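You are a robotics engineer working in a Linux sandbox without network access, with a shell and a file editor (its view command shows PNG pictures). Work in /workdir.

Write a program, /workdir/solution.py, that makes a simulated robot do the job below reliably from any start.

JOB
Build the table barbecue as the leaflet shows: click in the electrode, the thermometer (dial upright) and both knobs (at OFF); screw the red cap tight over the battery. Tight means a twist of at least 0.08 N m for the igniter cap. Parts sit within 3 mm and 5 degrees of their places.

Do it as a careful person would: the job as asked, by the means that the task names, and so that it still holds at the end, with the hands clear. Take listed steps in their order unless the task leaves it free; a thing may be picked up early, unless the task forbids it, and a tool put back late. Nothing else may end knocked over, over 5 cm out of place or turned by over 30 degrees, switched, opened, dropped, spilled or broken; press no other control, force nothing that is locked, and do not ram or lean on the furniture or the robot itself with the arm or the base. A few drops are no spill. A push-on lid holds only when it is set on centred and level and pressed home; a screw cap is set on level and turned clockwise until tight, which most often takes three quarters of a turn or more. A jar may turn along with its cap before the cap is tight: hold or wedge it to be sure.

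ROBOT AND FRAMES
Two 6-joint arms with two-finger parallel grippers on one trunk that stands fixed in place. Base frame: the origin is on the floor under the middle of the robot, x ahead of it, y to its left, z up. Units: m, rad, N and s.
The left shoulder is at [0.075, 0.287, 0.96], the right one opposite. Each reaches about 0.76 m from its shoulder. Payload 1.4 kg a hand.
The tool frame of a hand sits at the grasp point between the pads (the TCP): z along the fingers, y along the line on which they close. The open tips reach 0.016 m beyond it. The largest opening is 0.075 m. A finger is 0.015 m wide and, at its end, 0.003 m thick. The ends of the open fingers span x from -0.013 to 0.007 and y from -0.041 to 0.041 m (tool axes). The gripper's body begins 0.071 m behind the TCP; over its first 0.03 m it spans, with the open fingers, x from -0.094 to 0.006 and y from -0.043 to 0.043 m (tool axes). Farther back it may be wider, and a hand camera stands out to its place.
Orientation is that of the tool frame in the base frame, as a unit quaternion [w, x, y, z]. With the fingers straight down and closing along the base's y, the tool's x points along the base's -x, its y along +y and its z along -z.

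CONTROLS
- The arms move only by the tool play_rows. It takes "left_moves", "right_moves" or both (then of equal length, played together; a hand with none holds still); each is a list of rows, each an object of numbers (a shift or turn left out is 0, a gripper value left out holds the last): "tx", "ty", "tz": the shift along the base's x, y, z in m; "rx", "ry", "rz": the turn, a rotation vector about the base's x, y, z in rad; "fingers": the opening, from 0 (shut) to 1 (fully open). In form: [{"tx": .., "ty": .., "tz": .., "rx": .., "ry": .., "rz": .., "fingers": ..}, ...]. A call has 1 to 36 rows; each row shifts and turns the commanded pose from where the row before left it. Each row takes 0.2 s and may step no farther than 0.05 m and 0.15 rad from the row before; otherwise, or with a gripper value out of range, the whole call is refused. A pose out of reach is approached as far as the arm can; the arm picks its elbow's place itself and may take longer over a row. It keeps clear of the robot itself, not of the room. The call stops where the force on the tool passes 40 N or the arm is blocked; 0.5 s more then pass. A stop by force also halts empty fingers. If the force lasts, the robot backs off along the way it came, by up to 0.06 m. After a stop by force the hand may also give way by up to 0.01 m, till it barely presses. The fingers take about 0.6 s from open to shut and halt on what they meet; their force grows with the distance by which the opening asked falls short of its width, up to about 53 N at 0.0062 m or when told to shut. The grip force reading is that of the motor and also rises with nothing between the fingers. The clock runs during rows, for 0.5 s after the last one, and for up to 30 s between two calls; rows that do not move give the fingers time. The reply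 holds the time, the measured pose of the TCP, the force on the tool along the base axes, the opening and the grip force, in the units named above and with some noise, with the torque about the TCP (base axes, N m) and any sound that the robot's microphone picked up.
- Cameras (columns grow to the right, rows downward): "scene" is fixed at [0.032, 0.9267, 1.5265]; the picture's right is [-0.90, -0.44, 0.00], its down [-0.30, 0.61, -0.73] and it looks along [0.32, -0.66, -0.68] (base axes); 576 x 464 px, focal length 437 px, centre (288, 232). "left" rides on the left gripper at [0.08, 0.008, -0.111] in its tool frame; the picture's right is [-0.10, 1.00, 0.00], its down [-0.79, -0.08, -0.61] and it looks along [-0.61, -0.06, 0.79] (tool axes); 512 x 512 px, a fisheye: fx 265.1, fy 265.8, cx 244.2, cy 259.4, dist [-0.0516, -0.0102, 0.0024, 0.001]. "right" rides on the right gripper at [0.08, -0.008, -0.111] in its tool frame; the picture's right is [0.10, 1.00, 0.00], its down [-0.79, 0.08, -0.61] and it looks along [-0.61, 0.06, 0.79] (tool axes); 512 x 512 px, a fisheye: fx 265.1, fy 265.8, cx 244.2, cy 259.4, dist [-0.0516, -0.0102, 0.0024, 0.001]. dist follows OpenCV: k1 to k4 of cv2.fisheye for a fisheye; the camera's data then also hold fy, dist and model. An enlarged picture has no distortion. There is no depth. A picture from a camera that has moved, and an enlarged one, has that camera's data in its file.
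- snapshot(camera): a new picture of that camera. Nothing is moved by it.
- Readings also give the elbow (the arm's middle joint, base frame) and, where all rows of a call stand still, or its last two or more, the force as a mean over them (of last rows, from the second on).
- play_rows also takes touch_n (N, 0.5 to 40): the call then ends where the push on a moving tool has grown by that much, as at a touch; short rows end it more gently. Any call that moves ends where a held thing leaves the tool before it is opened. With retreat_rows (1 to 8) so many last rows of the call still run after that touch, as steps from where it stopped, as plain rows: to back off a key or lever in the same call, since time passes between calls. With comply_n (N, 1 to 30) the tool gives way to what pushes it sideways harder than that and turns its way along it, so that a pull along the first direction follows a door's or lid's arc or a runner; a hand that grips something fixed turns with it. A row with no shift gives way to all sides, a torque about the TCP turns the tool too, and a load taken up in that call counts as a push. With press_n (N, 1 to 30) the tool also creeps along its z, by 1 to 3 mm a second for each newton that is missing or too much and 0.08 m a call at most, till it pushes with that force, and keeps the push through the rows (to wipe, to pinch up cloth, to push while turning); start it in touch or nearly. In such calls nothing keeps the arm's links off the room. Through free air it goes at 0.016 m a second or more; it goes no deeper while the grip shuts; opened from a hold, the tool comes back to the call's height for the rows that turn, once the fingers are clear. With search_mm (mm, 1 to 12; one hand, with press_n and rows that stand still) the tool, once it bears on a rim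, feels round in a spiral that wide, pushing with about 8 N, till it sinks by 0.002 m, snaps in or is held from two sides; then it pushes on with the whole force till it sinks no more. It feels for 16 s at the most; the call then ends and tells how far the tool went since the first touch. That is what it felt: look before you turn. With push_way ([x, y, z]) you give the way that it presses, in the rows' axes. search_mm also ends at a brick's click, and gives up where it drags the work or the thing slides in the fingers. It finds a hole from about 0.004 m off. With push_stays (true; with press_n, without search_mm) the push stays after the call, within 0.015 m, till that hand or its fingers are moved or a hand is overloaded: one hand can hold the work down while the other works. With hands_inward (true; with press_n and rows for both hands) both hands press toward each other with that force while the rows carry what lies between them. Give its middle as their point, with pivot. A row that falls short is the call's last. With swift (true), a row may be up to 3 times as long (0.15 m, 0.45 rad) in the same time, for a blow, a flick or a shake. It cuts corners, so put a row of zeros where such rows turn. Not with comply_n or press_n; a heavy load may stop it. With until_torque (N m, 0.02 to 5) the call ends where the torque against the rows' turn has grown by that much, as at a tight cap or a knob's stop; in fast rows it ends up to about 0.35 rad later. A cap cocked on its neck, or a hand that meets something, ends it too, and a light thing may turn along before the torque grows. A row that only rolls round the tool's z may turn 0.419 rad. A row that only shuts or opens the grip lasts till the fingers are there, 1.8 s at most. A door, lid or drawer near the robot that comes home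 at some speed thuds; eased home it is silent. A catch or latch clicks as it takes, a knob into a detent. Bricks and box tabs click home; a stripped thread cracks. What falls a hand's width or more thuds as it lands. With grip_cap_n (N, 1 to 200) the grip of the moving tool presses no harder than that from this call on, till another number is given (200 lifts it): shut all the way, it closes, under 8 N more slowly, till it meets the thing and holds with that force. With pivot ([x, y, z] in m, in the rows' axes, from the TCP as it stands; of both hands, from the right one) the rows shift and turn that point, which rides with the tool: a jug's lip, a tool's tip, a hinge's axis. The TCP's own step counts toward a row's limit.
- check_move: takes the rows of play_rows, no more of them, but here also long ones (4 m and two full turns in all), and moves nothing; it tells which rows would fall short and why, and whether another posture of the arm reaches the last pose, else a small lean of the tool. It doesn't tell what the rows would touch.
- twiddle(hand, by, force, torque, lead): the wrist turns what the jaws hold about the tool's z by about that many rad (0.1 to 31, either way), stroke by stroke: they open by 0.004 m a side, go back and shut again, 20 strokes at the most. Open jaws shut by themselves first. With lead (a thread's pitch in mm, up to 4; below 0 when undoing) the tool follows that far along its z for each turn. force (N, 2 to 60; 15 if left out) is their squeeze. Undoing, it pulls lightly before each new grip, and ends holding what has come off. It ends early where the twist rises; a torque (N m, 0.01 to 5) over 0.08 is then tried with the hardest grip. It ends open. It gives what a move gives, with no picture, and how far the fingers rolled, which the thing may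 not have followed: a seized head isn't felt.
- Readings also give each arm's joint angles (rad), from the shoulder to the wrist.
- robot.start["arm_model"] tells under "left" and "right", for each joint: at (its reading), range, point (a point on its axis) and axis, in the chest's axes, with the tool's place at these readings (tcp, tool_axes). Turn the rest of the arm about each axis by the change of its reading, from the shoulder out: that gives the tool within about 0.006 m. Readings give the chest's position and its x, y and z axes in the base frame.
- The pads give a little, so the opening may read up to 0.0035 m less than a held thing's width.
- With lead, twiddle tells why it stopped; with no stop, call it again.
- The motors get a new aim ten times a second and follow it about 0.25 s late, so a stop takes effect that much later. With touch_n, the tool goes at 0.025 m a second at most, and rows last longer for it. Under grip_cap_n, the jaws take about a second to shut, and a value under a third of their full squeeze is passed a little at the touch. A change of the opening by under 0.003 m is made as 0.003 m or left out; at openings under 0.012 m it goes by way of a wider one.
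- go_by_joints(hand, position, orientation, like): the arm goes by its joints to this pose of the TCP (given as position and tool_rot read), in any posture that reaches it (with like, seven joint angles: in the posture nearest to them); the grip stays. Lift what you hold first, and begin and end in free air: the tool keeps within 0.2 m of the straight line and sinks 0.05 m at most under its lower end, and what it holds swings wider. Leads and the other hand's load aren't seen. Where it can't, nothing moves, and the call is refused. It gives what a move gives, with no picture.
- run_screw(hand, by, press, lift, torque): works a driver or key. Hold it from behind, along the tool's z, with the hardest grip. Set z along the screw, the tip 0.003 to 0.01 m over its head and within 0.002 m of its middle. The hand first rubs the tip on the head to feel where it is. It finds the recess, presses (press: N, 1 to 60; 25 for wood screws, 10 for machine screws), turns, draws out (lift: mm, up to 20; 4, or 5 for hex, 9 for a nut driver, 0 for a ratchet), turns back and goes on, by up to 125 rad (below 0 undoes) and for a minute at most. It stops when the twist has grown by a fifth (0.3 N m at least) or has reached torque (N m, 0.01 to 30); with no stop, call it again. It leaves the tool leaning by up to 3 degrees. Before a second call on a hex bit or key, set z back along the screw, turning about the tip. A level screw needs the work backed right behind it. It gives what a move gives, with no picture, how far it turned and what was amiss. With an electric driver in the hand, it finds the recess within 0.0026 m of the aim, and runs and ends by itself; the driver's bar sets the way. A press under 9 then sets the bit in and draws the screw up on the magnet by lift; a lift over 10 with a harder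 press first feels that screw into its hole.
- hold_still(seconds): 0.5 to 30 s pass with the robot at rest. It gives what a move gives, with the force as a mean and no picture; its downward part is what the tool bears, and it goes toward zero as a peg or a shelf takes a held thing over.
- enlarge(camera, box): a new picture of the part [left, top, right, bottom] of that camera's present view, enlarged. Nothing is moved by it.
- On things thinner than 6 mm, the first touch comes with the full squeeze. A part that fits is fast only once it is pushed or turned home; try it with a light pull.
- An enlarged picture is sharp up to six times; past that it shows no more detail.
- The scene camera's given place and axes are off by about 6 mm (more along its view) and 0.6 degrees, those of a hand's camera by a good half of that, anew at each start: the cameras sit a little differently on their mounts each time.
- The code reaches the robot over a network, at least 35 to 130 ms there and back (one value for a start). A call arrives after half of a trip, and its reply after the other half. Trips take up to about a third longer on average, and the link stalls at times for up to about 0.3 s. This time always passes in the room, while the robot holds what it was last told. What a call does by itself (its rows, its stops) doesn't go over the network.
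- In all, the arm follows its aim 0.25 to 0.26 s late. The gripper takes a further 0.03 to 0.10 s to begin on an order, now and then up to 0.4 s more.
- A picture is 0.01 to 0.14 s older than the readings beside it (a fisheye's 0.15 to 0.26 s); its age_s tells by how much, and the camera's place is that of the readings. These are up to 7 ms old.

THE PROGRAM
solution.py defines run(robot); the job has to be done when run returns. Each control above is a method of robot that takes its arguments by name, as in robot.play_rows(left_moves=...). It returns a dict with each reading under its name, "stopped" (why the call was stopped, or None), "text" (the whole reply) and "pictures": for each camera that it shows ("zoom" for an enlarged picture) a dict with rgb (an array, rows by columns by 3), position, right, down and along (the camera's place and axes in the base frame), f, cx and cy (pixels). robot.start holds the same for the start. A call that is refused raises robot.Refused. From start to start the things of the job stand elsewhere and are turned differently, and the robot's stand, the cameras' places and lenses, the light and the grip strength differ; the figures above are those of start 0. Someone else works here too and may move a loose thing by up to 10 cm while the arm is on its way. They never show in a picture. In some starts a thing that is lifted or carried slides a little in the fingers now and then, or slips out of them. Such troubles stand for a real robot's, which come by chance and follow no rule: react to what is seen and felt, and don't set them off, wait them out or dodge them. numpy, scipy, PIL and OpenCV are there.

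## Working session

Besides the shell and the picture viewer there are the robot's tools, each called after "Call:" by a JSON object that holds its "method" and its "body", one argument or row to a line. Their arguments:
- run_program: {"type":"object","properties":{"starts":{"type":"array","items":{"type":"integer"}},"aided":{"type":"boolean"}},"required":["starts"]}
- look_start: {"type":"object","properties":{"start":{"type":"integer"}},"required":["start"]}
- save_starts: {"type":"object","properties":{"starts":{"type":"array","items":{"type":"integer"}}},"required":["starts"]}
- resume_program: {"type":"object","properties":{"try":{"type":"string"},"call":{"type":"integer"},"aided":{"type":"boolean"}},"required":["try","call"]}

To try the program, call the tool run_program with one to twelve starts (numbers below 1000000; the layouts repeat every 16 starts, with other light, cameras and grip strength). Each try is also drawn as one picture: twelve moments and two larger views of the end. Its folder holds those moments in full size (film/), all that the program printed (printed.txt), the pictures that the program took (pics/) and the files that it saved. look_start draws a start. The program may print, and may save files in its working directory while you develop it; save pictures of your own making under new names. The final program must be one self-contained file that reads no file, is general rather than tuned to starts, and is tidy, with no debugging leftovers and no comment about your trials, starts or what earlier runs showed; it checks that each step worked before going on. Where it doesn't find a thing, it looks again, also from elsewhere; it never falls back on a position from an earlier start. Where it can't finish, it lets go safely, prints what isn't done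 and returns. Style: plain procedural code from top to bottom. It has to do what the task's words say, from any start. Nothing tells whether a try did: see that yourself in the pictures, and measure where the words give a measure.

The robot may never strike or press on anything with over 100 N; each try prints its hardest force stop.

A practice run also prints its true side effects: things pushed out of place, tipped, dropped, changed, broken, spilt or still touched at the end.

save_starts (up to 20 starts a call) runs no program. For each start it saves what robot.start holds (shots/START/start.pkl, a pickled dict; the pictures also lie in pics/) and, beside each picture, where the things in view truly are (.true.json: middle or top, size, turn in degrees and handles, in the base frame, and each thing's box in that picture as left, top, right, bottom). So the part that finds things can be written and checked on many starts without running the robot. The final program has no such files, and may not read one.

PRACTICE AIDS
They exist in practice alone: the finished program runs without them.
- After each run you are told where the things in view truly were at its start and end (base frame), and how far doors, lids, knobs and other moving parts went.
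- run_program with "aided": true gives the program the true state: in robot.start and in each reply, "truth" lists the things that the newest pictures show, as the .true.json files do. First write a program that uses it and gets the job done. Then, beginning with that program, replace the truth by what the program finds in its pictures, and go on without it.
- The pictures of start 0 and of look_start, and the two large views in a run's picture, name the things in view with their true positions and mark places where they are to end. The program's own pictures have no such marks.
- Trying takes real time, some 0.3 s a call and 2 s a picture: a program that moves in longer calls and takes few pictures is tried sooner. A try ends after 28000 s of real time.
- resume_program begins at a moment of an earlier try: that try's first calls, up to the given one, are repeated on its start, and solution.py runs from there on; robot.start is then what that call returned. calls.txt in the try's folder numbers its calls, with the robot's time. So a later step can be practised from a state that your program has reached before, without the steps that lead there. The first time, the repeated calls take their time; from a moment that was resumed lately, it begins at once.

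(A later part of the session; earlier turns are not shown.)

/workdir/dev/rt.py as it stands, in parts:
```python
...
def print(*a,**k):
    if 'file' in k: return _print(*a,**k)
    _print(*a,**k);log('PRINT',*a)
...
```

```bash
cd /workdir && cat src/l_turn.py src/m_job.py dev/rt.py dev/h_full.py lg
```

```text
# ---------------------------------------------------------------- turning what stands in its seat

THREAD = 2 * MM
TIGHT = 0.13


def orbit(name, tool, angles):
    """The poses of a tool when it has gone round the upright axis of a thing by these angles."""
    point = where(name)[:3, 3]
    return np.array([shift(*point) @ spin(a) @ shift(*-point) @ tool for a in angles])


def free_turn(name, hand, tool, wanted):
    """How much of a turn round the thing the arm has room for, starting from this pose."""
    angles = np.linspace(0, wanted, 2 + int(abs(wanted) / 0.05))
    tools = orbit(name, tool, angles)
    q = joints_for(hand, tools)
    dots = hand_at(NODES[name]["width"] + 0.01)["shell"]["dots"]
    room = np.minimum(arm_room(hand, q) / 0.1, clearance(carry(tools, dots), obstacles(name)) / 0.004)
    fine = (room >= min(room[0], 1)) & (clearance(forearm_points(hand, np.nan_to_num(q)), room_bodies()) > 0.01)
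    return angles[max(np.argmin(np.r_[fine, False]) - 1, 0)]


def go_round(name, hand, angle, sink=0.0, pace=0.7):
    shares = np.linspace(0, 1, 2 + int(abs(angle) / 0.03))
    tools = orbit(name, where(hand), angle * shares)
    tools[:, 2, 3] -= sink * shares
    if drive(hand, joints_for(hand, tools), pace, 2):
        raise Trouble("the hand was stopped while it turned")


def reach_back(name, hand, grip, angle):
    """Opens, goes back round the thing and lines up on it again; grip is the tool's pose in the thing's frame."""
    set_fingers(hand, NODES[name]["width"] + 0.012)
    go_round(name, hand, free_turn(name, hand, where(hand), angle))
    for _ in range(2):
        observe(host_of(name), picture(hand))
        aim = where(name) @ grip
        aim = orbit(name, aim, [yaw_of(where(hand) @ inverse(aim))])[0]
        if home_in(hand, aim, inverse(grip)[None, :3, 3], MM, 2 * DEG, 9 * DEG, 3):
            break


def screw_tight(name, seat):
    """Turns the cap clockwise, stroke by stroke, till it resists with more than the twist that the leaflet asks for."""
    hand, arm = holder_of(name), ARMS[holder_of(name)]
    grip = pose(pointing(0), (0, 0, 0.024))
    set_node(name, "firebox", raised(seat, 0.003), doubt(0.3, 1, 0.5, 0), wander=doubt(0.3, 1, 0.5, 0))
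    readings = []
    for stroke in range(24):
        room = -free_turn(name, hand, where(hand), -2.1 if stroke else -1.05)
        steps = int(np.ceil(room / 0.45))
        for step in range(steps):
            go_round(name, hand, -room / steps, THREAD * room / steps / (2 * np.pi))
            readings.append(arm["torque"][2])
            if len(readings) > 6 and np.median(readings[-3:]) > np.percentile(readings, 30) + TIGHT:
                return
        reach_back(name, hand, grip, 2.1)
        set_fingers(hand, 0, 30)
        if abs(arm["gap"] - NODES[name]["width"]) > 4 * MM:
            raise Trouble("the fingers missed it")
    raise Trouble("it does not get tight")


def set_upright(name, seat):
    """Turns the thermometer in its grommet, in as many grips as it takes, till its dial is upright."""
    hand, node = holder_of(name), NODES[name]
    for _ in range(14):
        find_marks(name)
        wanted = -yaw_of(inverse(where("hood") @ seat) @ where(name))
        if abs(wanted) < 1.5 * DEG:
            return
        room = free_turn(name, hand, where(hand), wanted)
        if abs(room) > min(0.9 * abs(wanted), 0.1):
            go_round(name, hand, room)
        else:
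            grip = inverse(node["T"])
            reparent(name, "hood")
            reach_back(name, hand, grip, -wanted - 0.1 * np.sign(wanted))
            shut_on(name, hand, dict(node, tool=inverse(where(name)) @ where(hand)))
    raise Trouble("its dial does not come upright")


# ---------------------------------------------------------------- the job

ATTEMPTS = 7
IN_SEAT = doubt(0.7, 0.4, 0.5, 0.6)


def seat_miss(name, seat):
    """How far a part is from its seat, as a share of the 3 mm and 5 degrees that are allowed."""
    facts, T = kind_of(name), inverse(where(host_of(name))) @ where(name)
    middle = (facts["shell"]["low"] + facts["shell"]["high"]) / 2 * UP
    turned_by = min(norm(step_to(S, T)[3:]) for S in alike(facts, seat))
    return max(norm(carry(T, middle) - carry(seat, middle)) / (3 * MM),
               (tilt_of(T) if facts["turns"] == ROUND else turned_by) / (5 * DEG))


def check_seated(name, hand):
    """Looks at a part that was let go at its seat, and at its fellows; one that does not sit right has to be done again."""
    lens = picture(hand)
    take_bearings(lens)
    seen = [observe(name, lens, tries=10), look_closely(name, hand)]
    if not any(seen) and observe(name, lens, boldness=2, tries=12, least=0.3) is False:
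        lose(name)
        raise Trouble("it is not where it was put")
    for fellow in things(NODES[name]["kind"]):
        if NODES[fellow]["seat"] is not None and share_in_view(fellow, lens) > 0.4 and observe(fellow, lens):
            if seat_miss(fellow, NODES[fellow]["seat"]) > 1:
                NODES[fellow]["seat"] = None
    if NODES[name]["seat"] is None:
        raise Trouble("it does not sit right")


def put_in(name, seat, release):
    """Takes the held part to the pose in which it is let go at its seat, and makes it fast."""
    hand, host, node = holder_of(name), host_of(name), NODES[name]
    feed_in(name, release)
    if name == "thermometer":
        set_upright(name, seat)
        release = seat
    if rule_of(name)["press"]:
        press_home(name, release)
    if name == "cap":
        screw_tight(name, release)
    node["seat"] = seat
    let_go(name, hand, host, 7 * MM)
    rest = min(alike(kind_of(name), seat), key=lambda T: norm(step_to(T, release)[3:]))
    set_node(name, host, rest, IN_SEAT, wander=3 * SEATED)
    if rule_of(name)["press"] or name == "cap":
        look_at(name, hand)
    else:
        check_seated(name, hand)


def fit_part(name, seat):
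    """Brings one part to its seat, by way of a push or a new grip where that is needed."""
    for _ in range(6):
        plan = plan_move(name, seat)
        if not holder_of(name):
            push = plan_push(name) if plan["cramped"] > 3.5 and NODES[name]["parent"] == "table" else dict(cost=NEVER)
            if push["cost"] < plan["cramped"] - 1.5:
                push_aside(name, push)
                continue
            if plan["cost"] >= NEVER:
                raise Trouble("there is no way to hold it")
            RIG["grip"] = plan
            if name == "cap" and NODES[name]["parent"] == "firebox":
                grasp(name, plan)
                screw_tight(name, seat)
                NODES[name]["seat"] = seat
                return let_go(name, plan["hand"], "firebox", 7 * MM)
            take(name, plan)
            if plan["seated"] and NODES[name]["kind"] in MARKS:
                find_marks(name)
                plan = plan_move(name, seat)
        if plan["cost"] >= NEVER:
            set_down(name, *plan_rest(name))
        elif plan["seated"]:
            return put_in(name, seat, plan["pose"])
        else:
            set_down(name, plan["host"], plan["pose"])
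    raise Trouble("no grip brings it to its seat")


def choose_part(kind_name, seat):
    """The part for a seat: one that is under way already, or else the handiest."""
    def loose():
        return [name for name in things(kind_name) if NODES[name]["seat"] is None]

    if LOST or not loose() or not things("firebox"):
        search(["firebox"] + names_of(kind_name) * (not loose()))
    if not loose() or not things("firebox"):
        raise Trouble("it is not to be found")
    names = [name for name in loose() if NODES[name]["parent"] != "table"] or loose()
    return names[0] if len(names) == 1 else min(names, key=lambda name: plan_move(name, seat)["cost"])


def back_off(hand):
    """Opens a hand that holds nothing, and lifts it clear of what is near."""
    arm, name = ARMS[hand], load_of(hand)
    if name and arm["gap"] < NODES[name]["width"] - 6 * MM:
        lose(name)
    if not load_of(hand):
        set_fingers(hand, arm["gap"] + 0.008)
    for _ in range(5):
        above = raised(where(hand), 0.02)
        dots = arm_dots(hand, [true_joints(hand)])
        if dots[0, :, 2].min() > table_height() + 0.14 or not arm_room(hand, joints_for(hand, above)) > 0.02:
            return
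        if clearance(dots + 0.02 * UP, room_bodies())[0] < 0.01 or glide(hand, above, 0.2, wait=0):
            return


def recover(kind_name, attempt):
    """After a mishap the grip that was tried is shunned, and the robot backs off and takes its bearings anew."""
    plan = RIG.pop("grip", None)
    if plan:
        facts = KINDS[kind_name]
        near = np.array([norm(step_to(T, facts["tools"][plan["way"]]) * (9, 9, 9, 1, 1, 1)) < 0.15 for T in facts["tools"]])
        facts["shunned"][HANDS.index(plan["hand"]), near] += 1.0
    hand = max(HANDS, key=lambda hand: norm(where(hand)[:3, 3] - PARKED[hand][:3, 3]))
    back_off(hand)
    if not LOST and things("firebox"):
        scan_from(hand, middle_of("firebox"), 0.3 * attempt * (-1) ** attempt)
    if load_of(hand) and attempt % 2:
        set_down(load_of(hand), *plan_rest(load_of(hand)))


def open_seats():
    """The seats that are still empty, in the leaflet's order; of those for one kind, the far ones come first."""
    ahead = where("firebox")[0, :3] if "firebox" in NODES else np.zeros(3)
    return [(kind_name, seat) for kind_name, rule in SEATS.items()
            for seat in sorted(rule["seats"], key=lambda seat: -round(ahead[0]) * seat[0, 3])
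            if not any(np.array_equal(NODES[name]["seat"], seat) for name in things(kind_name))]


def assemble():
    """Fills seat after seat; a mishap is followed by a new attempt, till one kind of part has had too many."""
    mishaps = dict.fromkeys(SEATS, 0)
    for _ in range(60):
        if not open_seats():
            return
        kind_name, seat = open_seats()[0]
        try:
            fit_part(choose_part(kind_name, seat), seat)
            RIG.pop("grip", None)
        except Trouble as trouble:
            print(f"{kind_name}: {trouble}")
            try:
                recover(kind_name, mishaps[kind_name])
            except Trouble as further:
                print(f"{kind_name}: {further}")
            mishaps[kind_name] += 1
            if mishaps[kind_name] >= ATTEMPTS + len(SEATS[kind_name]["seats"]):
                return


def clear_hands():
    for hand in sorted(HANDS, key=lambda hand: -norm(where(hand)[:3, 3] - PARKED[hand][:3, 3])):
        for step in (back_off, lambda hand: load_of(hand) and set_down(load_of(hand), *plan_rest(load_of(hand))),
                     lambda hand: travel(hand, PARKED[hand], False)):
            try:
                step(hand)
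            except Trouble as trouble:
                print(f"{hand} hand: {trouble}")


def run(robot):
    RIG["robot"] = robot
    describe_kinds()
    begin_belief(robot.start)
    for hand in HANDS:
        find_own_fingers(hand, dict(ARMS[hand]["lens"], hand=hand))
    try:
        find_stand()
        survey((0, 0.5, -0.5), set(missing()) - {"rack"})
        RIG["surveyed"] = True
        assemble()
    except Trouble as trouble:
        print(trouble)
    clear_hands()
    undone = [kind_name for kind_name, _ in open_seats()]
    print("Not done: " + ", ".join(undone) if undone else "The barbecue is built.")
import glob,pickle,time,sys,json,traceback,os
for _f in sorted(glob.glob('/workdir/src/[a-z]_*.py')): exec(compile(open(_f).read(),_f,'exec'))
exec(open('/workdir/dev/truth.py').read())
np.set_printoptions(precision=1,suppress=True,linewidth=170)
DEV=dict(calls=0,t=0,truth={},depth=0,pic=0,t0=time.time(),seat=None)
def log(*a):
    with open('log.txt','a') as f: print(f"{DEV['calls']:4d} {DEV['t']:5.0f}"+' '*DEV['depth'],*a,file=f)
def fmt(s): return ' '.join(f'{v:.1f}' for v in s[:3]/MM)+' |'+' '.join(f'{v:.1f}' for v in s[3:]/DEG)
class Proxy:
    def __init__(s,r): s.r=r;s.start=r.start;s.Refused=r.Refused
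    def __getattr__(s,n):
        def f(**k):
            rep=getattr(s.r,n)(**k);DEV['calls']+=1;DEV['t']=rep.get('time_s',DEV['t']);DEV['last']=rep
            if rep.get('truth'): DEV['truth']=rep['truth']
            DEV.setdefault('rec',[]).append((DEV['calls'],n,k,{a:b for a,b in rep.items() if a not in('pictures','truth')}))
            if n not in('snapshot','enlarge'):
                h=k.get('hand') or ('left' if 'left_moves' in k else 'right');ex={a:b for a,b in k.items() if 'moves' not in a}
                odd={a:b for a,b in rep.items() if not a.startswith(('left_','right_','chest','stops so','stopped in','hardest')) and 'joints allow' not in a and a not in('text','pictures','time_s','truth') and b}
                DEV['odd']={a:str(b)[:70] for a,b in odd.items() if a!='stopped'};odd={a:str(b)[:90] for a,b in odd.items()}
                if not DEV.get('quiet'): log('.',n[:4],h[0],len(k.get(h+'_moves',[])),ex or '',np.array(rep[h+'_position'])*1000,'F',np.round(rep.get(h+'_mean force',rep[h+'_force']),1),'g',rep[h+'_finger_gap'],odd or '')
            return rep
        return f
def traced(name,show=lambda *a,**k:'',after=None):
    g=globals();f=g[name]
    def w(*a,**k):
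        log(name.upper(),show(*a,**k));DEV['depth']+=1
        try:
            r=f(*a,**k)
            if after: after(r,*a,**k)
            return r
        except Trouble as e: log('TROUBLE',name,e);raise
        finally: DEV['depth']-=1
    g[name]=w
_picture=picture
def flush_picture():
    l=DEV.pop('lens',None)
    if l is None: return
    os.makedirs('ov',exist_ok=True);C=l['C']
    im=l['rgb'].copy();sc=1.5 if 'dist' in l else 1.0
    im=cv2.resize(im,None,fx=sc,fy=sc,interpolation=cv2.INTER_CUBIC)
    for u,col in l['marks']:
        u=(u*sc).astype(int);im[u[:,1],u[:,0]]=col
    if 'dist' in l: im=im[30:560,40:710]
    cv2.imwrite(f"ov/{l['n']:04d}.png",im[...,::-1])
    pickle.dump(l['state'],open(f"ov/{l['n']:04d}.pkl",'wb'))
def state(): return pickle.dumps(dict(NODES=NODES,ARMS={h:{k:(v if k!='lens' else {a:b for a,b in v.items() if a not in('rgb','tones')}) for k,v in a.items()} for h,a in ARMS.items()},BELIEF=BELIEF,RIG={k:v for k,v in RIG.items() if k not in('robot','views')}))
def picture(hand,around=None):
    flush_picture();l=_picture(hand,around);l['n']=DEV['calls']
    DEV['lens']=dict(l,C=where(hand+' camera'),marks=[],state=(dict(l,truth=DEV['truth']),state()));return l
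_sight=sight
def sight(*a,**k):
    DEV['fit']=r=_sight(*a,**k);return r
_observe=observe
def observe(name,lens,*a,**k):
    cam=lens['hand']+' camera';before=inverse(where(cam))@where(name);r=_observe(name,lens,*a,**k);f=DEV['fit'];C=where(cam)
    if r is not None:
        log('see',name,lens.get('n'),'W' if 'dist' in lens else 'Z',r,f"{f['score']:.2f} {f['count']}",fmt(step_to(C@before,where(name))))
        if DEV.get('lens',{}).get('n')==lens.get('n'):
            B=inverse(C);e=edge_points(lens,kind_of(name)['mesh'],B@where(name),[(m,B@S) for m,S in in_the_way(name)],3)
            DEV['lens']['marks'].append((e['pixel'],(255,0,0) if not r else (255,255,0) if name in('firebox',) else (255,0,255)))
    return r
def true_rel(name,host):
    T={}
    for n in(name,host):
        c=[t for t in DEV['truth'] if truth_kind(t)==NODES[n]['kind']]
        if not c: return None
        T[n]=min((truth_pose(t) for t in c),key=lambda A:norm(A[:3,3]-(inverse(where('table'))@where(n))[:3,3]))
    return inverse(T[host])@T[name]
def tell(name,seat):
    T=true_rel(name,host_of(name))
    log('SEAT',name,'believed',fmt(seat_error(name,seat)),' true','' if T is None else f"{(T[:3,3]-seat[:3,3])/MM} tilt {tilt_of(T)/DEG:.0f} yaw {wrap(yaw_of(T)-yaw_of(seat))/DEG:.0f}")
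def save(tag):
    log('friction',*[ARMS[h]['friction']/DEG*10 for h in HANDS]);flush_picture();os.makedirs('st',exist_ok=True);open(f"st/{DEV['calls']}.pkl",'wb').write(state());log('SAVE',tag,f"real {time.time()-DEV['t0']:.0f}")
def restore(path):
    d=pickle.load(open(path,'rb'))
    RIG['surveyed']=True
    for k,v in d.items(): globals()[k].update(v)
    for n in things(): NODES[n].setdefault('seat',None)
    for a in ARMS.values(): a.setdefault('flank',np.zeros(6));a.setdefault('lag',np.zeros(6))
    DEV['calls']=int(os.path.basename(path)[:-4])
traced('travel',lambda h,T,*a,**k:f'{h} {np.round(T[:3,3]*1000)} tilt {180-tilt_of(T)/DEG:.0f}')
traced('take',lambda n,p:f"{n} {p['hand']} cost {p['cost']:.1f}",lambda r,n,p:(log('held',fmt(step_to(inverse(p['tool']),NODES[n]['T']))),save('took '+n)))
traced('set_down',lambda n,h,s:f'{n} {h} {s[:3,3]*1000}',lambda r,n,*a:save('down '+n))
traced('put_in',lambda n,s,r:n+f' roll {tilt_of(r)/DEG:.0f}',lambda r,n,s,_:(tell(n,s),save('put '+n)))
for _n in('push_aside','set_upright','screw_tight','press_home','find_marks','check_seated','lose','search','back_off','recover','find_firebox_anew','reach_back'): traced(_n,lambda a,*b,**k:a if isinstance(a,(str,list)) else '')
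_print=print
def print(*a,**k):
    if 'file' in k: return _print(*a,**k)
    _print(*a,**k);log('PRINT',*a)
_assemble=assemble
def assemble():
    log('FOUND',*['%s %.0f/%.0f;'%((n,)+truth_error(NODES[n]['kind'],where(n))) for n in things() if n!='stand' and NODES[n]['parent']=='table'],'stand',(where('stand')[:2,3]-ROOM[layout()]-np.array([.0124,.0064]))/MM,'MISSING',missing())
    for h in HANDS: log(h,ARMS[h]['errors'][:9]/DEG,fmt(step_to(ARMS[h]['mount'],NODES[h+' camera']['T'])))
    pickle.dump(DEV.get('cands'),open('cands.pkl','wb'));save('survey');_assemble()
whole=run
_las=look_at_seat
def look_at_seat(n,s,*a,**k): r=_las(n,s,*a,**k);tell(n,s);return r
traced('let_go',lambda n,*a:n)
def _wrap_aim(name):
    f=globals()[name]
    def w(hand,aim,points,*a,**k):
        old=DEV.get('aim');DEV['aim']=aim;c=DEV['calls'];b=offset_to(hand,aim,points);DEV['depth']+=2
        try: r=f(hand,aim,points,*a,**k)
        finally: DEV['depth']-=2;DEV['aim']=old
        log(name,DEV['calls']-c,'calls',-b/MM,'->',-offset_to(hand,aim,points)/MM,'rot',step_to(aim,where(hand))[3:]/DEG);return r
    globals()[name]=w
_wrap_aim('home_in');_wrap_aim('lower')
_shove=shove
def shove(hand,points,move,wrist=(0,0,0)):
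    q0=DEV.get('quiet');DEV['quiet']=True;p=carry(where(hand),points).mean(0);_shove(hand,points,move,wrist);DEV['quiet']=q0;aim=DEV.get('aim')
    log('>',move/MM,*(['w',np.array(wrist)/DEG] if any(wrist) else []),'did',(carry(where(hand),points).mean(0)-p)/MM,*(['at',-offset_to(hand,aim,points)/MM] if aim is not None else []),'F',ARMS[hand]['force'],DEV['odd'] or '')
def aided_start(robot,s):
    begin_belief(robot.start);enter_truth(all_truth(s),s,2)
    for h in HANDS: log('fingers',h,find_own_fingers(h,dict(ARMS[h]['lens'],hand=h)))
    for i,(h,x,y,turn) in enumerate([('left',-.24,0,0),('left',-.37,-.13,-.4),('left',-.36,.28,0),('left',-.22,-.02,-.9),('right',-.25,-.05,.3),('right',-.36,-.2,0),('right',-.17,-.26,0)]):
        travel(h,view_of(h,carry(where('stand'),np.array([x,y,.03])),turn));l=picture(h)
        observe('firebox',l,1,16 if i in(0,4) else 5)
        for k in('grate','hood','cap','knob','cup','tent'):
            for n in things(k): observe(n,l)
        log('fingers',h,find_own_fingers(h,l))
    for h in HANDS: log(h,ARMS[h]['errors'][:9]/DEG,fmt(step_to(ARMS[h]['mount'],NODES[h+' camera']['T'])))
    save('survey')
def dev_run(robot,job):
    RIG['robot']=Proxy(robot);describe_kinds()
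    try: job(RIG['robot'])
    except Exception: log(traceback.format_exc());print(traceback.format_exc()[-60:])
    finally: flush_picture();pickle.dump(DEV.get('rec'),open('rec.pkl','wb'))
def layout(): return int(os.getcwd().split('start')[-1].split('_')[0])%16
def restore_ov(run,n):
    l,st=pickle.load(open(glob.glob(f'/workdir/runs/{run}*')[0]+f'/ov/{n:04d}.pkl','rb'))
    for k,v in pickle.loads(st).items(): globals()[k].update(v)
    DEV['calls']=n

def mid_of(k,T): return carry(T,(KINDS[k]['shell']['low']+KINDS[k]['shell']['high'])/2)
def truth_error(k,T):
    TT=[(truth_kind(t),raised(truth_pose(t),.74)) for t in list(DEV['truth'])+all_truth(layout())]
    if things('firebox') and k!='firebox': T=next(A for a,A in TT if a=='firebox')@inverse(where('firebox'))@T
    c=[A for a,A in TT if a==k]
    if not c: return np.nan,np.nan
    A=min(c,key=lambda A:norm(mid_of(k,A)-mid_of(k,T)));lie=abs(A[2,2])<.9
    return norm(mid_of(k,A)-mid_of(k,T))/MM,(np.arccos(np.clip(A[:3,2]@T[:3,2],-1,1)) if KINDS[k]['turns']==ROUND else min(norm(step_to(T,B)[3:]) for B in alike(KINDS[k],A)))/DEG
def REPORT(name,lens,r):
    k=name.split()[0];e,a=truth_error(k,r['T'])
    log('cand',name,lens.get('n'),'Z' if 'box' in lens else 'W',f"m {r['merit']:.2f} s {r['score']:.2f} c {r['colour']:.2f} b {r['bare']:.2f} v {r['shown']:.2f} err {e:.0f} {a:.0f}")
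    DEV.setdefault('cands',[]).append(dict(name=name,n=lens.get('n'),zoom='box' in lens,e=e,a=a,**{k:r[k] for k in('merit','score','colour','bare','shown','T','guess')}))
_scan=scan
def scan(h):
    _scan(h);log('stand now',(where('stand')[:2,3]-ROOM[layout()]-np.array([.0124,.0064]))/MM,'missing',len(missing()))

_choose=choose_part;SKIP=[]
def odd_truth():
    for t in DEV['truth']:
        k=truth_kind(t)
        if k in SEATS:
            T=truth_pose(t)
            if not any(truth_kind(u)==k and norm(truth_pose(u)[:3,3]-T[:3,3])<.004 for u in all_truth(layout())) and not any(NODES[n]['seat'] is not None and norm(middle_of(n)[:2]-T[:2,3])<.03 for n in things(k)): log('TRUE',k,T[:3,3]/MM,'tilt %.0f'%(tilt_of(T)/DEG))
def choose_part(k,s):
    try: return _choose(k,s)
    except Trouble:
        save('notfound');SKIP.append((k,s));raise
_open=open_seats
def open_seats(): return [(k,s) for k,s in _open() if not any(k==a and s is b for a,b in SKIP)]
_survey=survey
def survey(rounds,wanted): _survey(rounds if rounds[0]==0 else rounds[:DEV.get('rounds',1)],wanted)
_scan2=scan
def scan(h):
    _scan2(h)
    if LOST: odd_truth()
exec(open('/workdir/dev/rt.py').read())
def run(robot):
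    DEV['quiet']=True;dev_run(robot,whole)
#!/bin/bash
# lg RUN [from] [to] : condensed log
f=$(ls -d /workdir/runs/$1*|head -1)/log.txt
awk -v a=${2:-0} -v b=${3:-99999} '($1+0>=a && $1+0<=b) || $1 !~ /^[0-9]+$/' $f | sed 's/  */ /g; s/\[ /[/g; s/ \]/]/g' | cut -c1-${W:-150}
```

```bash
cd /workdir && cat dev/ov.sh; W=130 ./lg 042_start38 | grep -E "TROUBLE|PRINT|SAVE|FOUND|LOSE|TAKE|stopped|STOP" | cut -c1-230 | head -90; cat runs/042_start38/calls.txt | grep -i -n "stop" | head
```

```text
#!/bin/bash
# overview of runs
for d in /workdir/runs/$1*; do b=$(basename $d); echo "== $b"; W=${W:-260} /workdir/lg $b | grep -E 'FOUND|PRINT|LOSE|Error|PUSH|SAVE put|SAVE notf' | sed 's/SAVE put/+/; s/ real [0-9]*//' | awk '/ \+ /{printf "%s(%s) ", $4, $1; next} {print ""; print}' | grep -v '^$'; done
 54 130 FOUND firebox 2/0; hood 3/0; grate 1 5/0; tent 1 1/1; tent 2 2/0; rack nan/nan; burner 1 1/0; cup 1/0; thermometer 3/63; k
 54 130 SAVE survey real 146
 54 130 TAKE electrode left cost 0.0
 71 154 SAVE took electrode real 160
 109 205 SAVE put electrode real 205
 109 205 TAKE cup left cost 0.5
 124 225 SAVE took cup real 217
 153 262 SAVE put cup real 246
 153 262 TAKE burner 2 right cost 3.7
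 169 287 SAVE took burner 2 real 260
 186 312 SAVE down burner 2 real 277
 186 312 TAKE burner 2 left cost 0.8
 206 341 SAVE took burner 2 real 290
 231 374 TROUBLE check_seated it does not sit right
 231 374 TROUBLE put_in it does not sit right
 231 374 PRINT burner: it does not sit right
 235 380 TAKE burner 2 left cost 2.4
 248 398 SAVE took burner 2 real 327
 270 426 SAVE put burner 2 real 348
 270 426 TAKE burner 1 right cost 4.8
 286 449 SAVE took burner 1 real 360
 301 469 SAVE down burner 1 real 372
 301 469 TAKE burner 1 left cost 1.3
 320 495 SAVE took burner 1 real 384
 349 531 SAVE put burner 1 real 408
 349 531 TAKE burner 2 left cost 2.0
 365 555 SAVE took burner 2 real 419
 397 591 SAVE put burner 2 real 442
 397 591 TAKE tent 1 left cost 0.2
 412 609 SAVE took tent 1 real 451
 444 648 SAVE put tent 1 real 477
 444 648 TAKE tent 3 left cost 2.3
 457 663 SAVE took tent 3 real 486
 486 696 SAVE put tent 3 real 512
 486 696 TAKE tent 2 left cost 2.6
 501 713 SAVE took tent 2 real 521
 532 750 SAVE put tent 2 real 553
 532 750 TAKE grate 1 left cost 0.0
 551 775 SAVE took grate 1 real 569
 582 816 SAVE put grate 1 real 612
 582 816 TAKE grate 2 left cost 0.0
 598 840 SAVE took grate 2 real 625
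 628 881 SAVE put grate 2 real 666
 628 881 TAKE knob 1 left cost 0.0
 642 903 TROUBLE take the fingers missed it
 642 903 PRINT knob: the fingers missed it
 650 915 TAKE knob 1 left cost 0.0
 666 933 SAVE took knob 1 real 688
 701 974 TROUBLE press_home it does not click
 701 974 TROUBLE put_in it does not click
 701 974 PRINT knob: it does not click
 721 1002 SAVE down knob 1 real 754
 721 1002 TAKE knob 1 left cost 0.0
 737 1019 SAVE took knob 1 real 763
 766 1053 SAVE put knob 1 real 794
 766 1053 TAKE knob 2 left cost 0.2
 782 1074 SAVE took knob 2 real 805
 810 1109 SAVE put knob 2 real 833
 810 1109 TAKE battery left cost 0.0
 826 1128 SAVE took battery real 843
 865 1170 SAVE put battery real 875
 865 1170 TAKE cap right cost 2.0
 869 1178 LOSE cap
 869 1178 TROUBLE take it is not where it was
 869 1178 PRINT cap: it is not where it was
 878 1190 TAKE cap right cost 2.1
 882 1194 LOSE cap
 882 1194 TROUBLE take it is not where it was
 882 1194 PRINT cap: it is not where it was
 891 1205 TAKE cap right cost 2.3
 906 1223 SAVE took cap real 902
 923 1250 SAVE down cap real 920
 923 1250 TAKE cap left cost 0.0
 939 1280 SAVE took cap real 933
1072 1504 SAVE put cap real 1113
1072 1504 TAKE hood left cost 0.6
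1086 1523 SAVE took hood real 1125
1113 1556 SAVE put hood real 1150
1113 1556 TAKE thermometer right cost 1.4
1133 1582 SAVE took thermometer real 1160
1232 1685 TROUBLE press_home it does not click
1232 1685 TROUBLE put_in it does not click
1232 1685 PRINT thermometer: it does not click
1320 1774 TROUBLE set_upright the fingers missed it
1320 1774 TROUBLE put_in the fingers missed it
1320 1774 PRINT thermometer: the fingers missed it
1327 1783 TAKE thermometer left cost 0.0
1334 1800 LOSE thermometer
1334 1800 TROUBLE take it is not where it was
1334 1800 PRINT thermometer: it is not where it was
```

```bash
cd /workdir && cat > dev/stops.py <<'E'
import pickle,sys,glob,numpy as np
for d in sorted(glob.glob('/workdir/runs/'+sys.argv[1]+'*')):
    print(d)
    for c,n,k,r in pickle.load(open(d+'/rec.pkl','rb')):
        if r.get('stopped') or r.get('heard'):
            h='left' if 'left_moves' in k else 'right'
            print(c,h,len(k.get(h+'_moves',[])),{a:b for a,b in k.items() if 'moves' not in a},str(r.get('stopped'))[:60],r.get('heard'),np.round(np.array(r[h+'_position'])*1000),r[h+'_force'])
E
python dev/stops.py 042_start38; W=135 ./lg 042_start38 628 701 | grep -v "^[0-9]* [0-9]* >" | head -75
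```

```text
/workdir/runs/042_start38
104 left 15 {'press_n': 20, 'push_way': [0, 0, -1]} None snap [439. 307. 799.] [-1.1, -3.8, 21.6]
761 left 15 {'press_n': 20, 'push_way': [0, 0, -1]} None snap [319. 342. 858.] [-1.6, -4.3, 21.9]
805 left 15 {'press_n': 20, 'push_way': [0, 0, -1]} None snap [311. 173. 855.] [2.4, -3.6, 20.8]
1259 right 3 {} stopped in row 2 (right hand): the force on the tool passed  None [410. 250. 951.] [-5.2, -9.4, 9.6]
1276 right 5 {} stopped in row 3 (right hand): the force on the tool passed  None [411. 246. 956.] [-6.3, -11.8, 9.1]
1277 right 4 {} stopped in row 3 (right hand): the force on the tool passed  None [410. 247. 958.] [-5.3, -12.0, 8.2]
1278 right 4 {} stopped in row 3 (right hand): the force on the tool passed  None [412. 248. 957.] [1.7, 1.2, -2.2]
 628 881 see grate 2 628 Z True 0.49 824 -0.4 0.0 -0.2 |0.5 0.1 0.0
 628 881 see grate 1 627 W True 0.62 796 -0.1 -0.0 -0.4 |-0.2 0.0 -0.0
 628 881 see grate 2 627 W True 0.54 784 0.1 -0.0 0.0 |-0.1 -0.0 -0.0
 628 881 SEAT grate 2 believed 0.1 -0.4 -0.0 |0.9 0.3 179.8 true [-0.6 0.8 0.5] tilt 0 yaw 0
 628 881 friction [1. 3.7 0.9 4.2 3.4 3.8] [0.8 4. 2.2 5. 4.2 4.5]
 628 881 SAVE put grate 2 real 666
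 628 881 TAKE knob 1 left cost 0.0
 628 881 TRAVEL left [238. -45. 796.] tilt 0
 632 893 see knob 1 632 W True 0.71 239 -0.7 -2.9 0.9 |-0.5 0.1 0.5
 633 893 see knob 1 633 Z True 0.72 291 -1.3 2.6 0.3 |-0.1 0.4 -0.3
 633 893 home_in 0 calls [0.6 1.6 -1.1] -> [0.6 1.6 -1.1] rot [1.2 -0.4 0.3]
 635 895 see knob 1 635 Z True 0.75 293 -1.2 -2.0 1.1 |-0.4 0.3 -0.1
 636 897 > [-2.9 0.8 0.4] did [-2.8 -0.1 -0.5] at [0.5 -1.1 -0.9] F [0.8 -1.5 -0.8] 
 637 898 > [-0.4 0.8 0.7] did [0. -0. 0.1] at [0.5 -1.1 -0.8] F [0.6 -1.1 -1.1] 
 638 899 > [-0.4 0.8 0.6] did [-0. -0.1 0.] at [0.5 -1.2 -0.8] F [0.7 -1.3 -0.9] 
 638 899 home_in 3 calls [3.3 -0.9 -0.4] -> [0.5 -1.2 -0.8] rot [-0.2 -0.1 -0.2]
 639 900 > [-0.3 0.7 -4.] did [0.2 0.1 0.] at [0.7 -1.1 11.2] F [1. -1.2 -1.3] {'left hand out of reach, approached as far as the arm c
 640 901 > [-0. 0. -4.] did [-0.3 -0.3 -1.4] at [0.4 -1.4 9.8] F [0.6 -1. 0.3] 
 641 902 > [0. 0. 4.6] did [-0.2 -1.1 4.3] at [0.2 -2.5 14.2] F [0.8 -1.7 -0.5] {'left hand out of reach, approached as far as the arm 
 641 902 lower 3 calls [0.5 -1.2 11.2] -> [0.2 -2.5 14.2] rot [-0.9 -0.3 -0.2]
 642 903 TROUBLE take the fingers missed it
 642 903 PRINT knob: the fingers missed it
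 642 903 RECOVER knob
 642 903 BACK_OFF left
 648 911 TRAVEL left [443. 241. 945.] tilt 0
 650 915 see firebox 650 W True 0.59 553 -0.6 -1.5 0.1 |-0.2 0.0 0.0
 650 915 see stand 650 W True 0.80 88 -0.0 -0.4 0.8 |-0.0 -0.0 -0.2
 650 915 stand now [1.6 -4.3] missing 0
 650 915 TAKE knob 1 left cost 0.0
 650 915 TRAVEL left [229. -43. 796.] tilt 0
 653 920 see knob 1 653 W True 0.73 244 1.3 -2.9 0.1 |-0.3 0.0 -0.9
 654 920 see knob 1 654 Z True 0.73 289 -0.1 0.1 0.7 |-0.2 0.1 0.9
 655 921 > [4.3 -1.5 3.8] did [6.6 -3.4 6.] at [2.1 -1.8 2.] F [0.4 -1.8 -0.9] 
 656 922 > [-1.8 1.6 -1.8] did [-3. 4.6 -4.2] at [-1. 2.9 -2.2] F [0.1 -0.2 1.] 
 657 923 > [0.9 -2.7 2.1] did [1.3 -3.8 3.6] at [0.3 -0.9 1.3] F [0.4 -0.4 -1.1] 
 657 923 home_in 3 calls [-4.6 1.6 -4.] -> [0.3 -0.9 1.3] rot [0.2 0.1 0.3]
 659 925 see knob 1 659 Z True 0.72 287 0.2 -0.4 0.5 |-0.1 -0.0 0.1
 659 925 home_in 0 calls [0.2 -0.2 -1.5] -> [0.2 -0.2 -1.5] rot [0.1 0. 0.1]
 660 926 > [-0.1 0.1 -4.] did [-1. 1.1 -4.4] at [-0.8 0.9 6.1] F [-1.1 1.9 0.8] 
 661 928 > [0.5 -0.5 -4.] did [1.1 -1.4 -5.4] at [0.3 -0.5 0.7] F [-1. 2.4 0.9] 
 662 929 > [-0.2 0.3 -1.2] w [-0.3 0. 0.] did [-0.6 1.2 -1.] at [-0.3 0.7 -0.3] F [-0.1 0.1 0.9] 
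 662 929 lower 3 calls [0.2 -0.2 10.5] -> [-0.3 0.7 -0.3] rot [0.9 0.5 -0.1]
 666 933 see knob 1 666 Z True 0.73 258 0.1 -0.3 0.3 |-0.4 -0.3 0.0
 666 933 held -1.4 0.1 -1.2 |-0.3 -1.2 -0.0
 666 933 friction [0.7 4.9 0.6 4.2 3.4 3.8] [0.8 4. 2.2 5. 4.2 4.5]
 666 933 SAVE took knob 1 real 688
 666 933 FIND_MARKS knob 1
 667 933 see knob 1 667 Z True 0.75 257 -0.0 0.0 0.1 |0.0 0.0 -0.0
 667 933 see knob 1 667 Z True 0.61 259 -0.0 0.0 0.0 |0.0 0.0 0.9
 667 933 PUT_IN knob 1 roll 0
 667 933 TRAVEL left [320. 341. 890.] tilt 1
 671 941 see firebox 671 W True 0.64 410 0.8 1.3 -0.1 |0.2 -0.1 0.1
 671 941 see knob 1 671 W True 0.50 234 0.0 -0.2 -0.5 |-0.0 -0.0 -0.1
 671 941 SEAT knob 1 believed 1.5 2.6 30.1 |-0.1 -0.6 0.2 true [1.2 2.3 29.5] tilt 0 yaw -21
 672 941 see firebox 672 W True 0.63 412 -0.3 0.2 -0.1 |0.0 0.0 -0.0
 673 941 see knob 1 673 Z True 0.58 269 -0.0 0.0 0.1 |0.0 -0.0 -0.1
 673 941 SEAT knob 1 believed 1.5 2.7 30.2 |-0.1 -0.6 0.1 true [1.2 2.3 29.5] tilt 0 yaw -21
 674 944 > [-2.4 1.4 -0.2] did [-1.2 1.1 2.3] at [1.5 -0.6 2.5] F [1.7 -0.5 -0.] 
 674 944 home_in 1 calls [2.7 -1.6 0.2] -> [1.5 -0.6 2.5] rot [-0.6 -0.7 0.4]
 675 944 see firebox 675 W True 0.63 408 0.1 0.2 0.0 |0.0 -0.0 0.0
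 675 944 see knob 1 675 W True 0.53 232 0.0 -0.2 -0.4 |-0.0 -0.1 -0.0
 675 944 SEAT knob 1 believed 0.8 1.5 32.1 |0.8 -0.6 0.3 true [0.3 0.3 32.5] tilt 0 yaw -21
 675 944 home_in 0 calls [1.4 -0.9 2.1] -> [1.4 -0.9 2.1] rot [-0.7 -0.7 0.3]
 677 946 see firebox 677 W True 0.64 380 -0.0 -0.5 0.1 |-0.1 -0.0 -0.1
 678 946 see knob 1 678 Z True 0.55 271 -0.0 0.0 0.1 |0.0 0.0 -0.0
 678 946 SEAT knob 1 believed -2.3 -1.4 17.2 |-0.3 0.5 0.2 true [-2.6 -1.9 16.5] tilt 0 yaw -21
 679 948 > [1.1 -2. 0.2] did [0.2 -1.7 -0.7] at [-1.1 0.7 -1.] F [-2. -0.1 -0.3] 
 680 949 > [0.8 -0.6 0.8] did [3.1 -1.4 2.3] at [2. -0.7 1.3] F [1.3 0.2 -0.2] 
 681 950 > [-1.6 0.6 -1.] did [-1.8 0.3 -0.9] at [0.2 -0.4 0.4] F [0.7 0.3 0.1] 
 681 950 home_in 3 calls [-1.3 2.4 -0.3] -> [0.2 -0.4 0.4] rot [0.7 0.1 -0.7]
 682 950 see firebox 682 W True 0.60 369 -0.4 0.5 -0.5 |0.1 0.1 0.1
 682 950 see knob 1 682 W True 0.50 228 0.0 -0.1 -0.2 |-0.0 -0.0 0.0
 682 950 SEAT knob 1 believed 0.7 0.5 17.9 |-0.0 0.6 -0.7 true [0.3 -0.7 17.5] tilt 0 yaw -22
 683 952 > [-0.3 0.5 -0.3] did [-0.6 0.7 -0.5] at [-0.2 -0. -0.1] F [1.4 -0.4 0.1] 
 683 952 home_in 1 calls [0.5 -0.8 0.4] -> [-0.2 -0. -0.1] rot [0.7 0.1 -0.7]
```

```bash
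cd /workdir && python - <<'E'
import pickle,glob,numpy as np,collections
for run in ['042_start38','042_start44']:
    R=pickle.load(open('runs/'+run+'/rec.pkl','rb'))
    for c,n,k,r in R:
        odd={a:b for a,b in r.items() if not a.startswith(('left_','right_','chest','stops so','stopped','hardest','text','time_s','heard'))}
        if any('reach' in a or 'short' in a for a in odd):
            h='left' if 'left_moves' in k else 'right'
            print(run[-2:],c,h,len(k.get(h+'_moves',[])),np.round(np.array(r[h+'_position'])*1000),np.round(r[h+'_joint angles'],2),[ (a[:150],str(b)[:100]) for a,b in odd.items() if 'reach' in a or 'short' in a])
E
```

```text
38 639 left 3 [219. -53. 780.] [ 1.18  0.75  0.    1.61  0.74  1.54 -0.48] [('left hand out of reach, approached as far as the arm can', "row 1 (row 1: the arm would meet the robot's body; short by 0.009 m and 0.017 rad)")]
38 641 left 3 [219. -54. 782.] [ 1.18  0.74  0.    1.62  0.73  1.54 -0.48] [('left hand out of reach, approached as far as the arm can', "row 1 (row 1: the arm would meet the robot's body; short by 0.004 m and 0.017 rad)")]
```

```bash
cd /workdir && cat dev/t54.py; sed -n 1,60p dev/core.py | cut -c1-200 | grep -A8 "def load_ov\|def crop_of"; W=135 ./lg 042_start44 | grep -A3 FIND_MARKS | head -24
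```

```text
# python dev/t54.py cols size RUN:n:name ... : crops with the refitted mesh (every other dot), raw beside it
exec(open('/workdir/dev/core.py').read())
describe_kinds();ims=[];lab=[]
cols,size=int(sys.argv[1]),int(sys.argv[2])
for a in sys.argv[3:]:
    run,n,name=a.split(':');l,C=load_ov(run,int(n));name=name.replace('_',' ')
    cam=l['hand']+' camera'
    if 'dist' in l: take_bearings(l)
    C=where(cam);k=spread_against(name,cam);e=mesh_error(name,cam)
    r=sight(name,l,where(name),root_of(k@k.T+e@e.T),1)
    pts=carry(r['T'],kind_of(name)['mesh']['points'])
    ims.append(crop_of(l,C,pts,[],size));lab.append(a)
    ims.append(crop_of(l,C,pts,[(kind_of(name)['mesh'],r['T'])],size));lab.append(f"{r['score']:.2f}")
sheet(ims,cols,labels=lab)
 836 1167 FIND_MARKS knob 1
 837 1167 see knob 1 837 Z True 0.81 245 -0.0 0.0 0.1 |0.0 0.0 -0.0
 837 1167 see knob 1 837 Z True 0.67 247 -0.0 0.0 0.1 |-0.0 -0.0 -2.6
 837 1167 PUT_IN knob 1 roll 0
--
 885 1227 FIND_MARKS knob 2
 886 1227 see knob 2 886 Z True 0.76 252 -0.2 -0.0 0.3 |-0.0 -0.0 0.1
 886 1227 see knob 2 886 Z True 0.76 252 -0.1 -0.0 0.2 |0.0 -0.0 0.1
 886 1227 PUT_IN knob 2 roll 0
--
1268 1762 FIND_MARKS thermometer
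1269 1762 see thermometer 1269 Z True 0.54 255 0.1 -0.1 -0.0 |-0.0 -0.0 0.0
1269 1762 see thermometer 1269 Z True 0.53 257 -0.0 0.0 -0.0 |0.0 0.0 -0.5
1269 1762 PUT_IN thermometer roll 0
--
1342 1843 FIND_MARKS thermometer
1343 1843 see thermometer 1343 Z True 0.54 233 -0.1 0.1 0.0 |0.0 0.0 -0.2
1343 1843 see thermometer 1343 Z True 0.55 232 -0.0 0.1 0.0 |-0.0 0.0 -0.3
1343 1843 PRESS_HOME thermometer
```

```bash
cd /workdir && python dev/t54.py 6 250 042_start38:667:knob_1 042_start44:837:knob_1 042_start44:886:knob_2 042_start38:1134:thermometer 042_start44:1269:thermometer 042_start44:1343:thermometer; grep -n "def load_ov" -A10 dev/core.py; grep -n "def crop_of" -A8 dev/core.py
```

```text
73:def load_ov(run,n):
74-    l,st=pickle.load(open(glob.glob(f'/workdir/runs/{run}*')[0]+f'/ov/{n:04d}.pkl','rb'))
75-    NODES.clear()
76-    for k,v in pickle.loads(st).items(): globals()[k].update(v)
77-    for a in ARMS.values(): a.setdefault('lag',np.zeros(6));a.setdefault('flank',np.zeros(6))
78-    return l,where(l['hand']+' camera')
79-def crop_of(l,C,name_or_pts,bodies=(),size=600,gamma=.7,pad=8):
80-    u=project(l,carry(inverse(C),corners_of(name_or_pts) if isinstance(name_or_pts,str) else name_or_pts));m=(u.max(0)+u.min(0))/2;h=np.ptp(u,axis=0).max()/2+pad;s=size/2/h
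81-    im=cv2.warpAffine(l['rgb'],np.array([[s,0,size/2-s*m[0]+s/2-.5],[0,s,size/2-s*m[1]+s/2-.5]]),(size,size),flags=cv2.INTER_CUBIC);im=(255*(im/255)**gamma).astype(np.uint8);B=inverse(C)
82-    for i,(ms,T) in enumerate(bodies):
83-        e=edge_points(l,ms,B@T,[(a,B@S) for j,(a,S) in enumerate(bodies) if j!=i],max(5/s,1))
79:def crop_of(l,C,name_or_pts,bodies=(),size=600,gamma=.7,pad=8):
80-    u=project(l,carry(inverse(C),corners_of(name_or_pts) if isinstance(name_or_pts,str) else name_or_pts));m=(u.max(0)+u.min(0))/2;h=np.ptp(u,axis=0).max()/2+pad;s=size/2/h
81-    im=cv2.warpAffine(l['rgb'],np.array([[s,0,size/2-s*m[0]+s/2-.5],[0,s,size/2-s*m[1]+s/2-.5]]),(size,size),flags=cv2.INTER_CUBIC);im=(255*(im/255)**gamma).astype(np.uint8);B=inverse(C)
82-    for i,(ms,T) in enumerate(bodies):
83-        e=edge_points(l,ms,B@T,[(a,B@S) for j,(a,S) in enumerate(bodies) if j!=i],max(5/s,1))
84-        for x,y in ((e['pixel']-m)*s+size/2).astype(int):
85-            if 0<x<size and 0<y<size: im[y-1:y+1,x-1:x+1]=(255,0,255)
86-    return im
```

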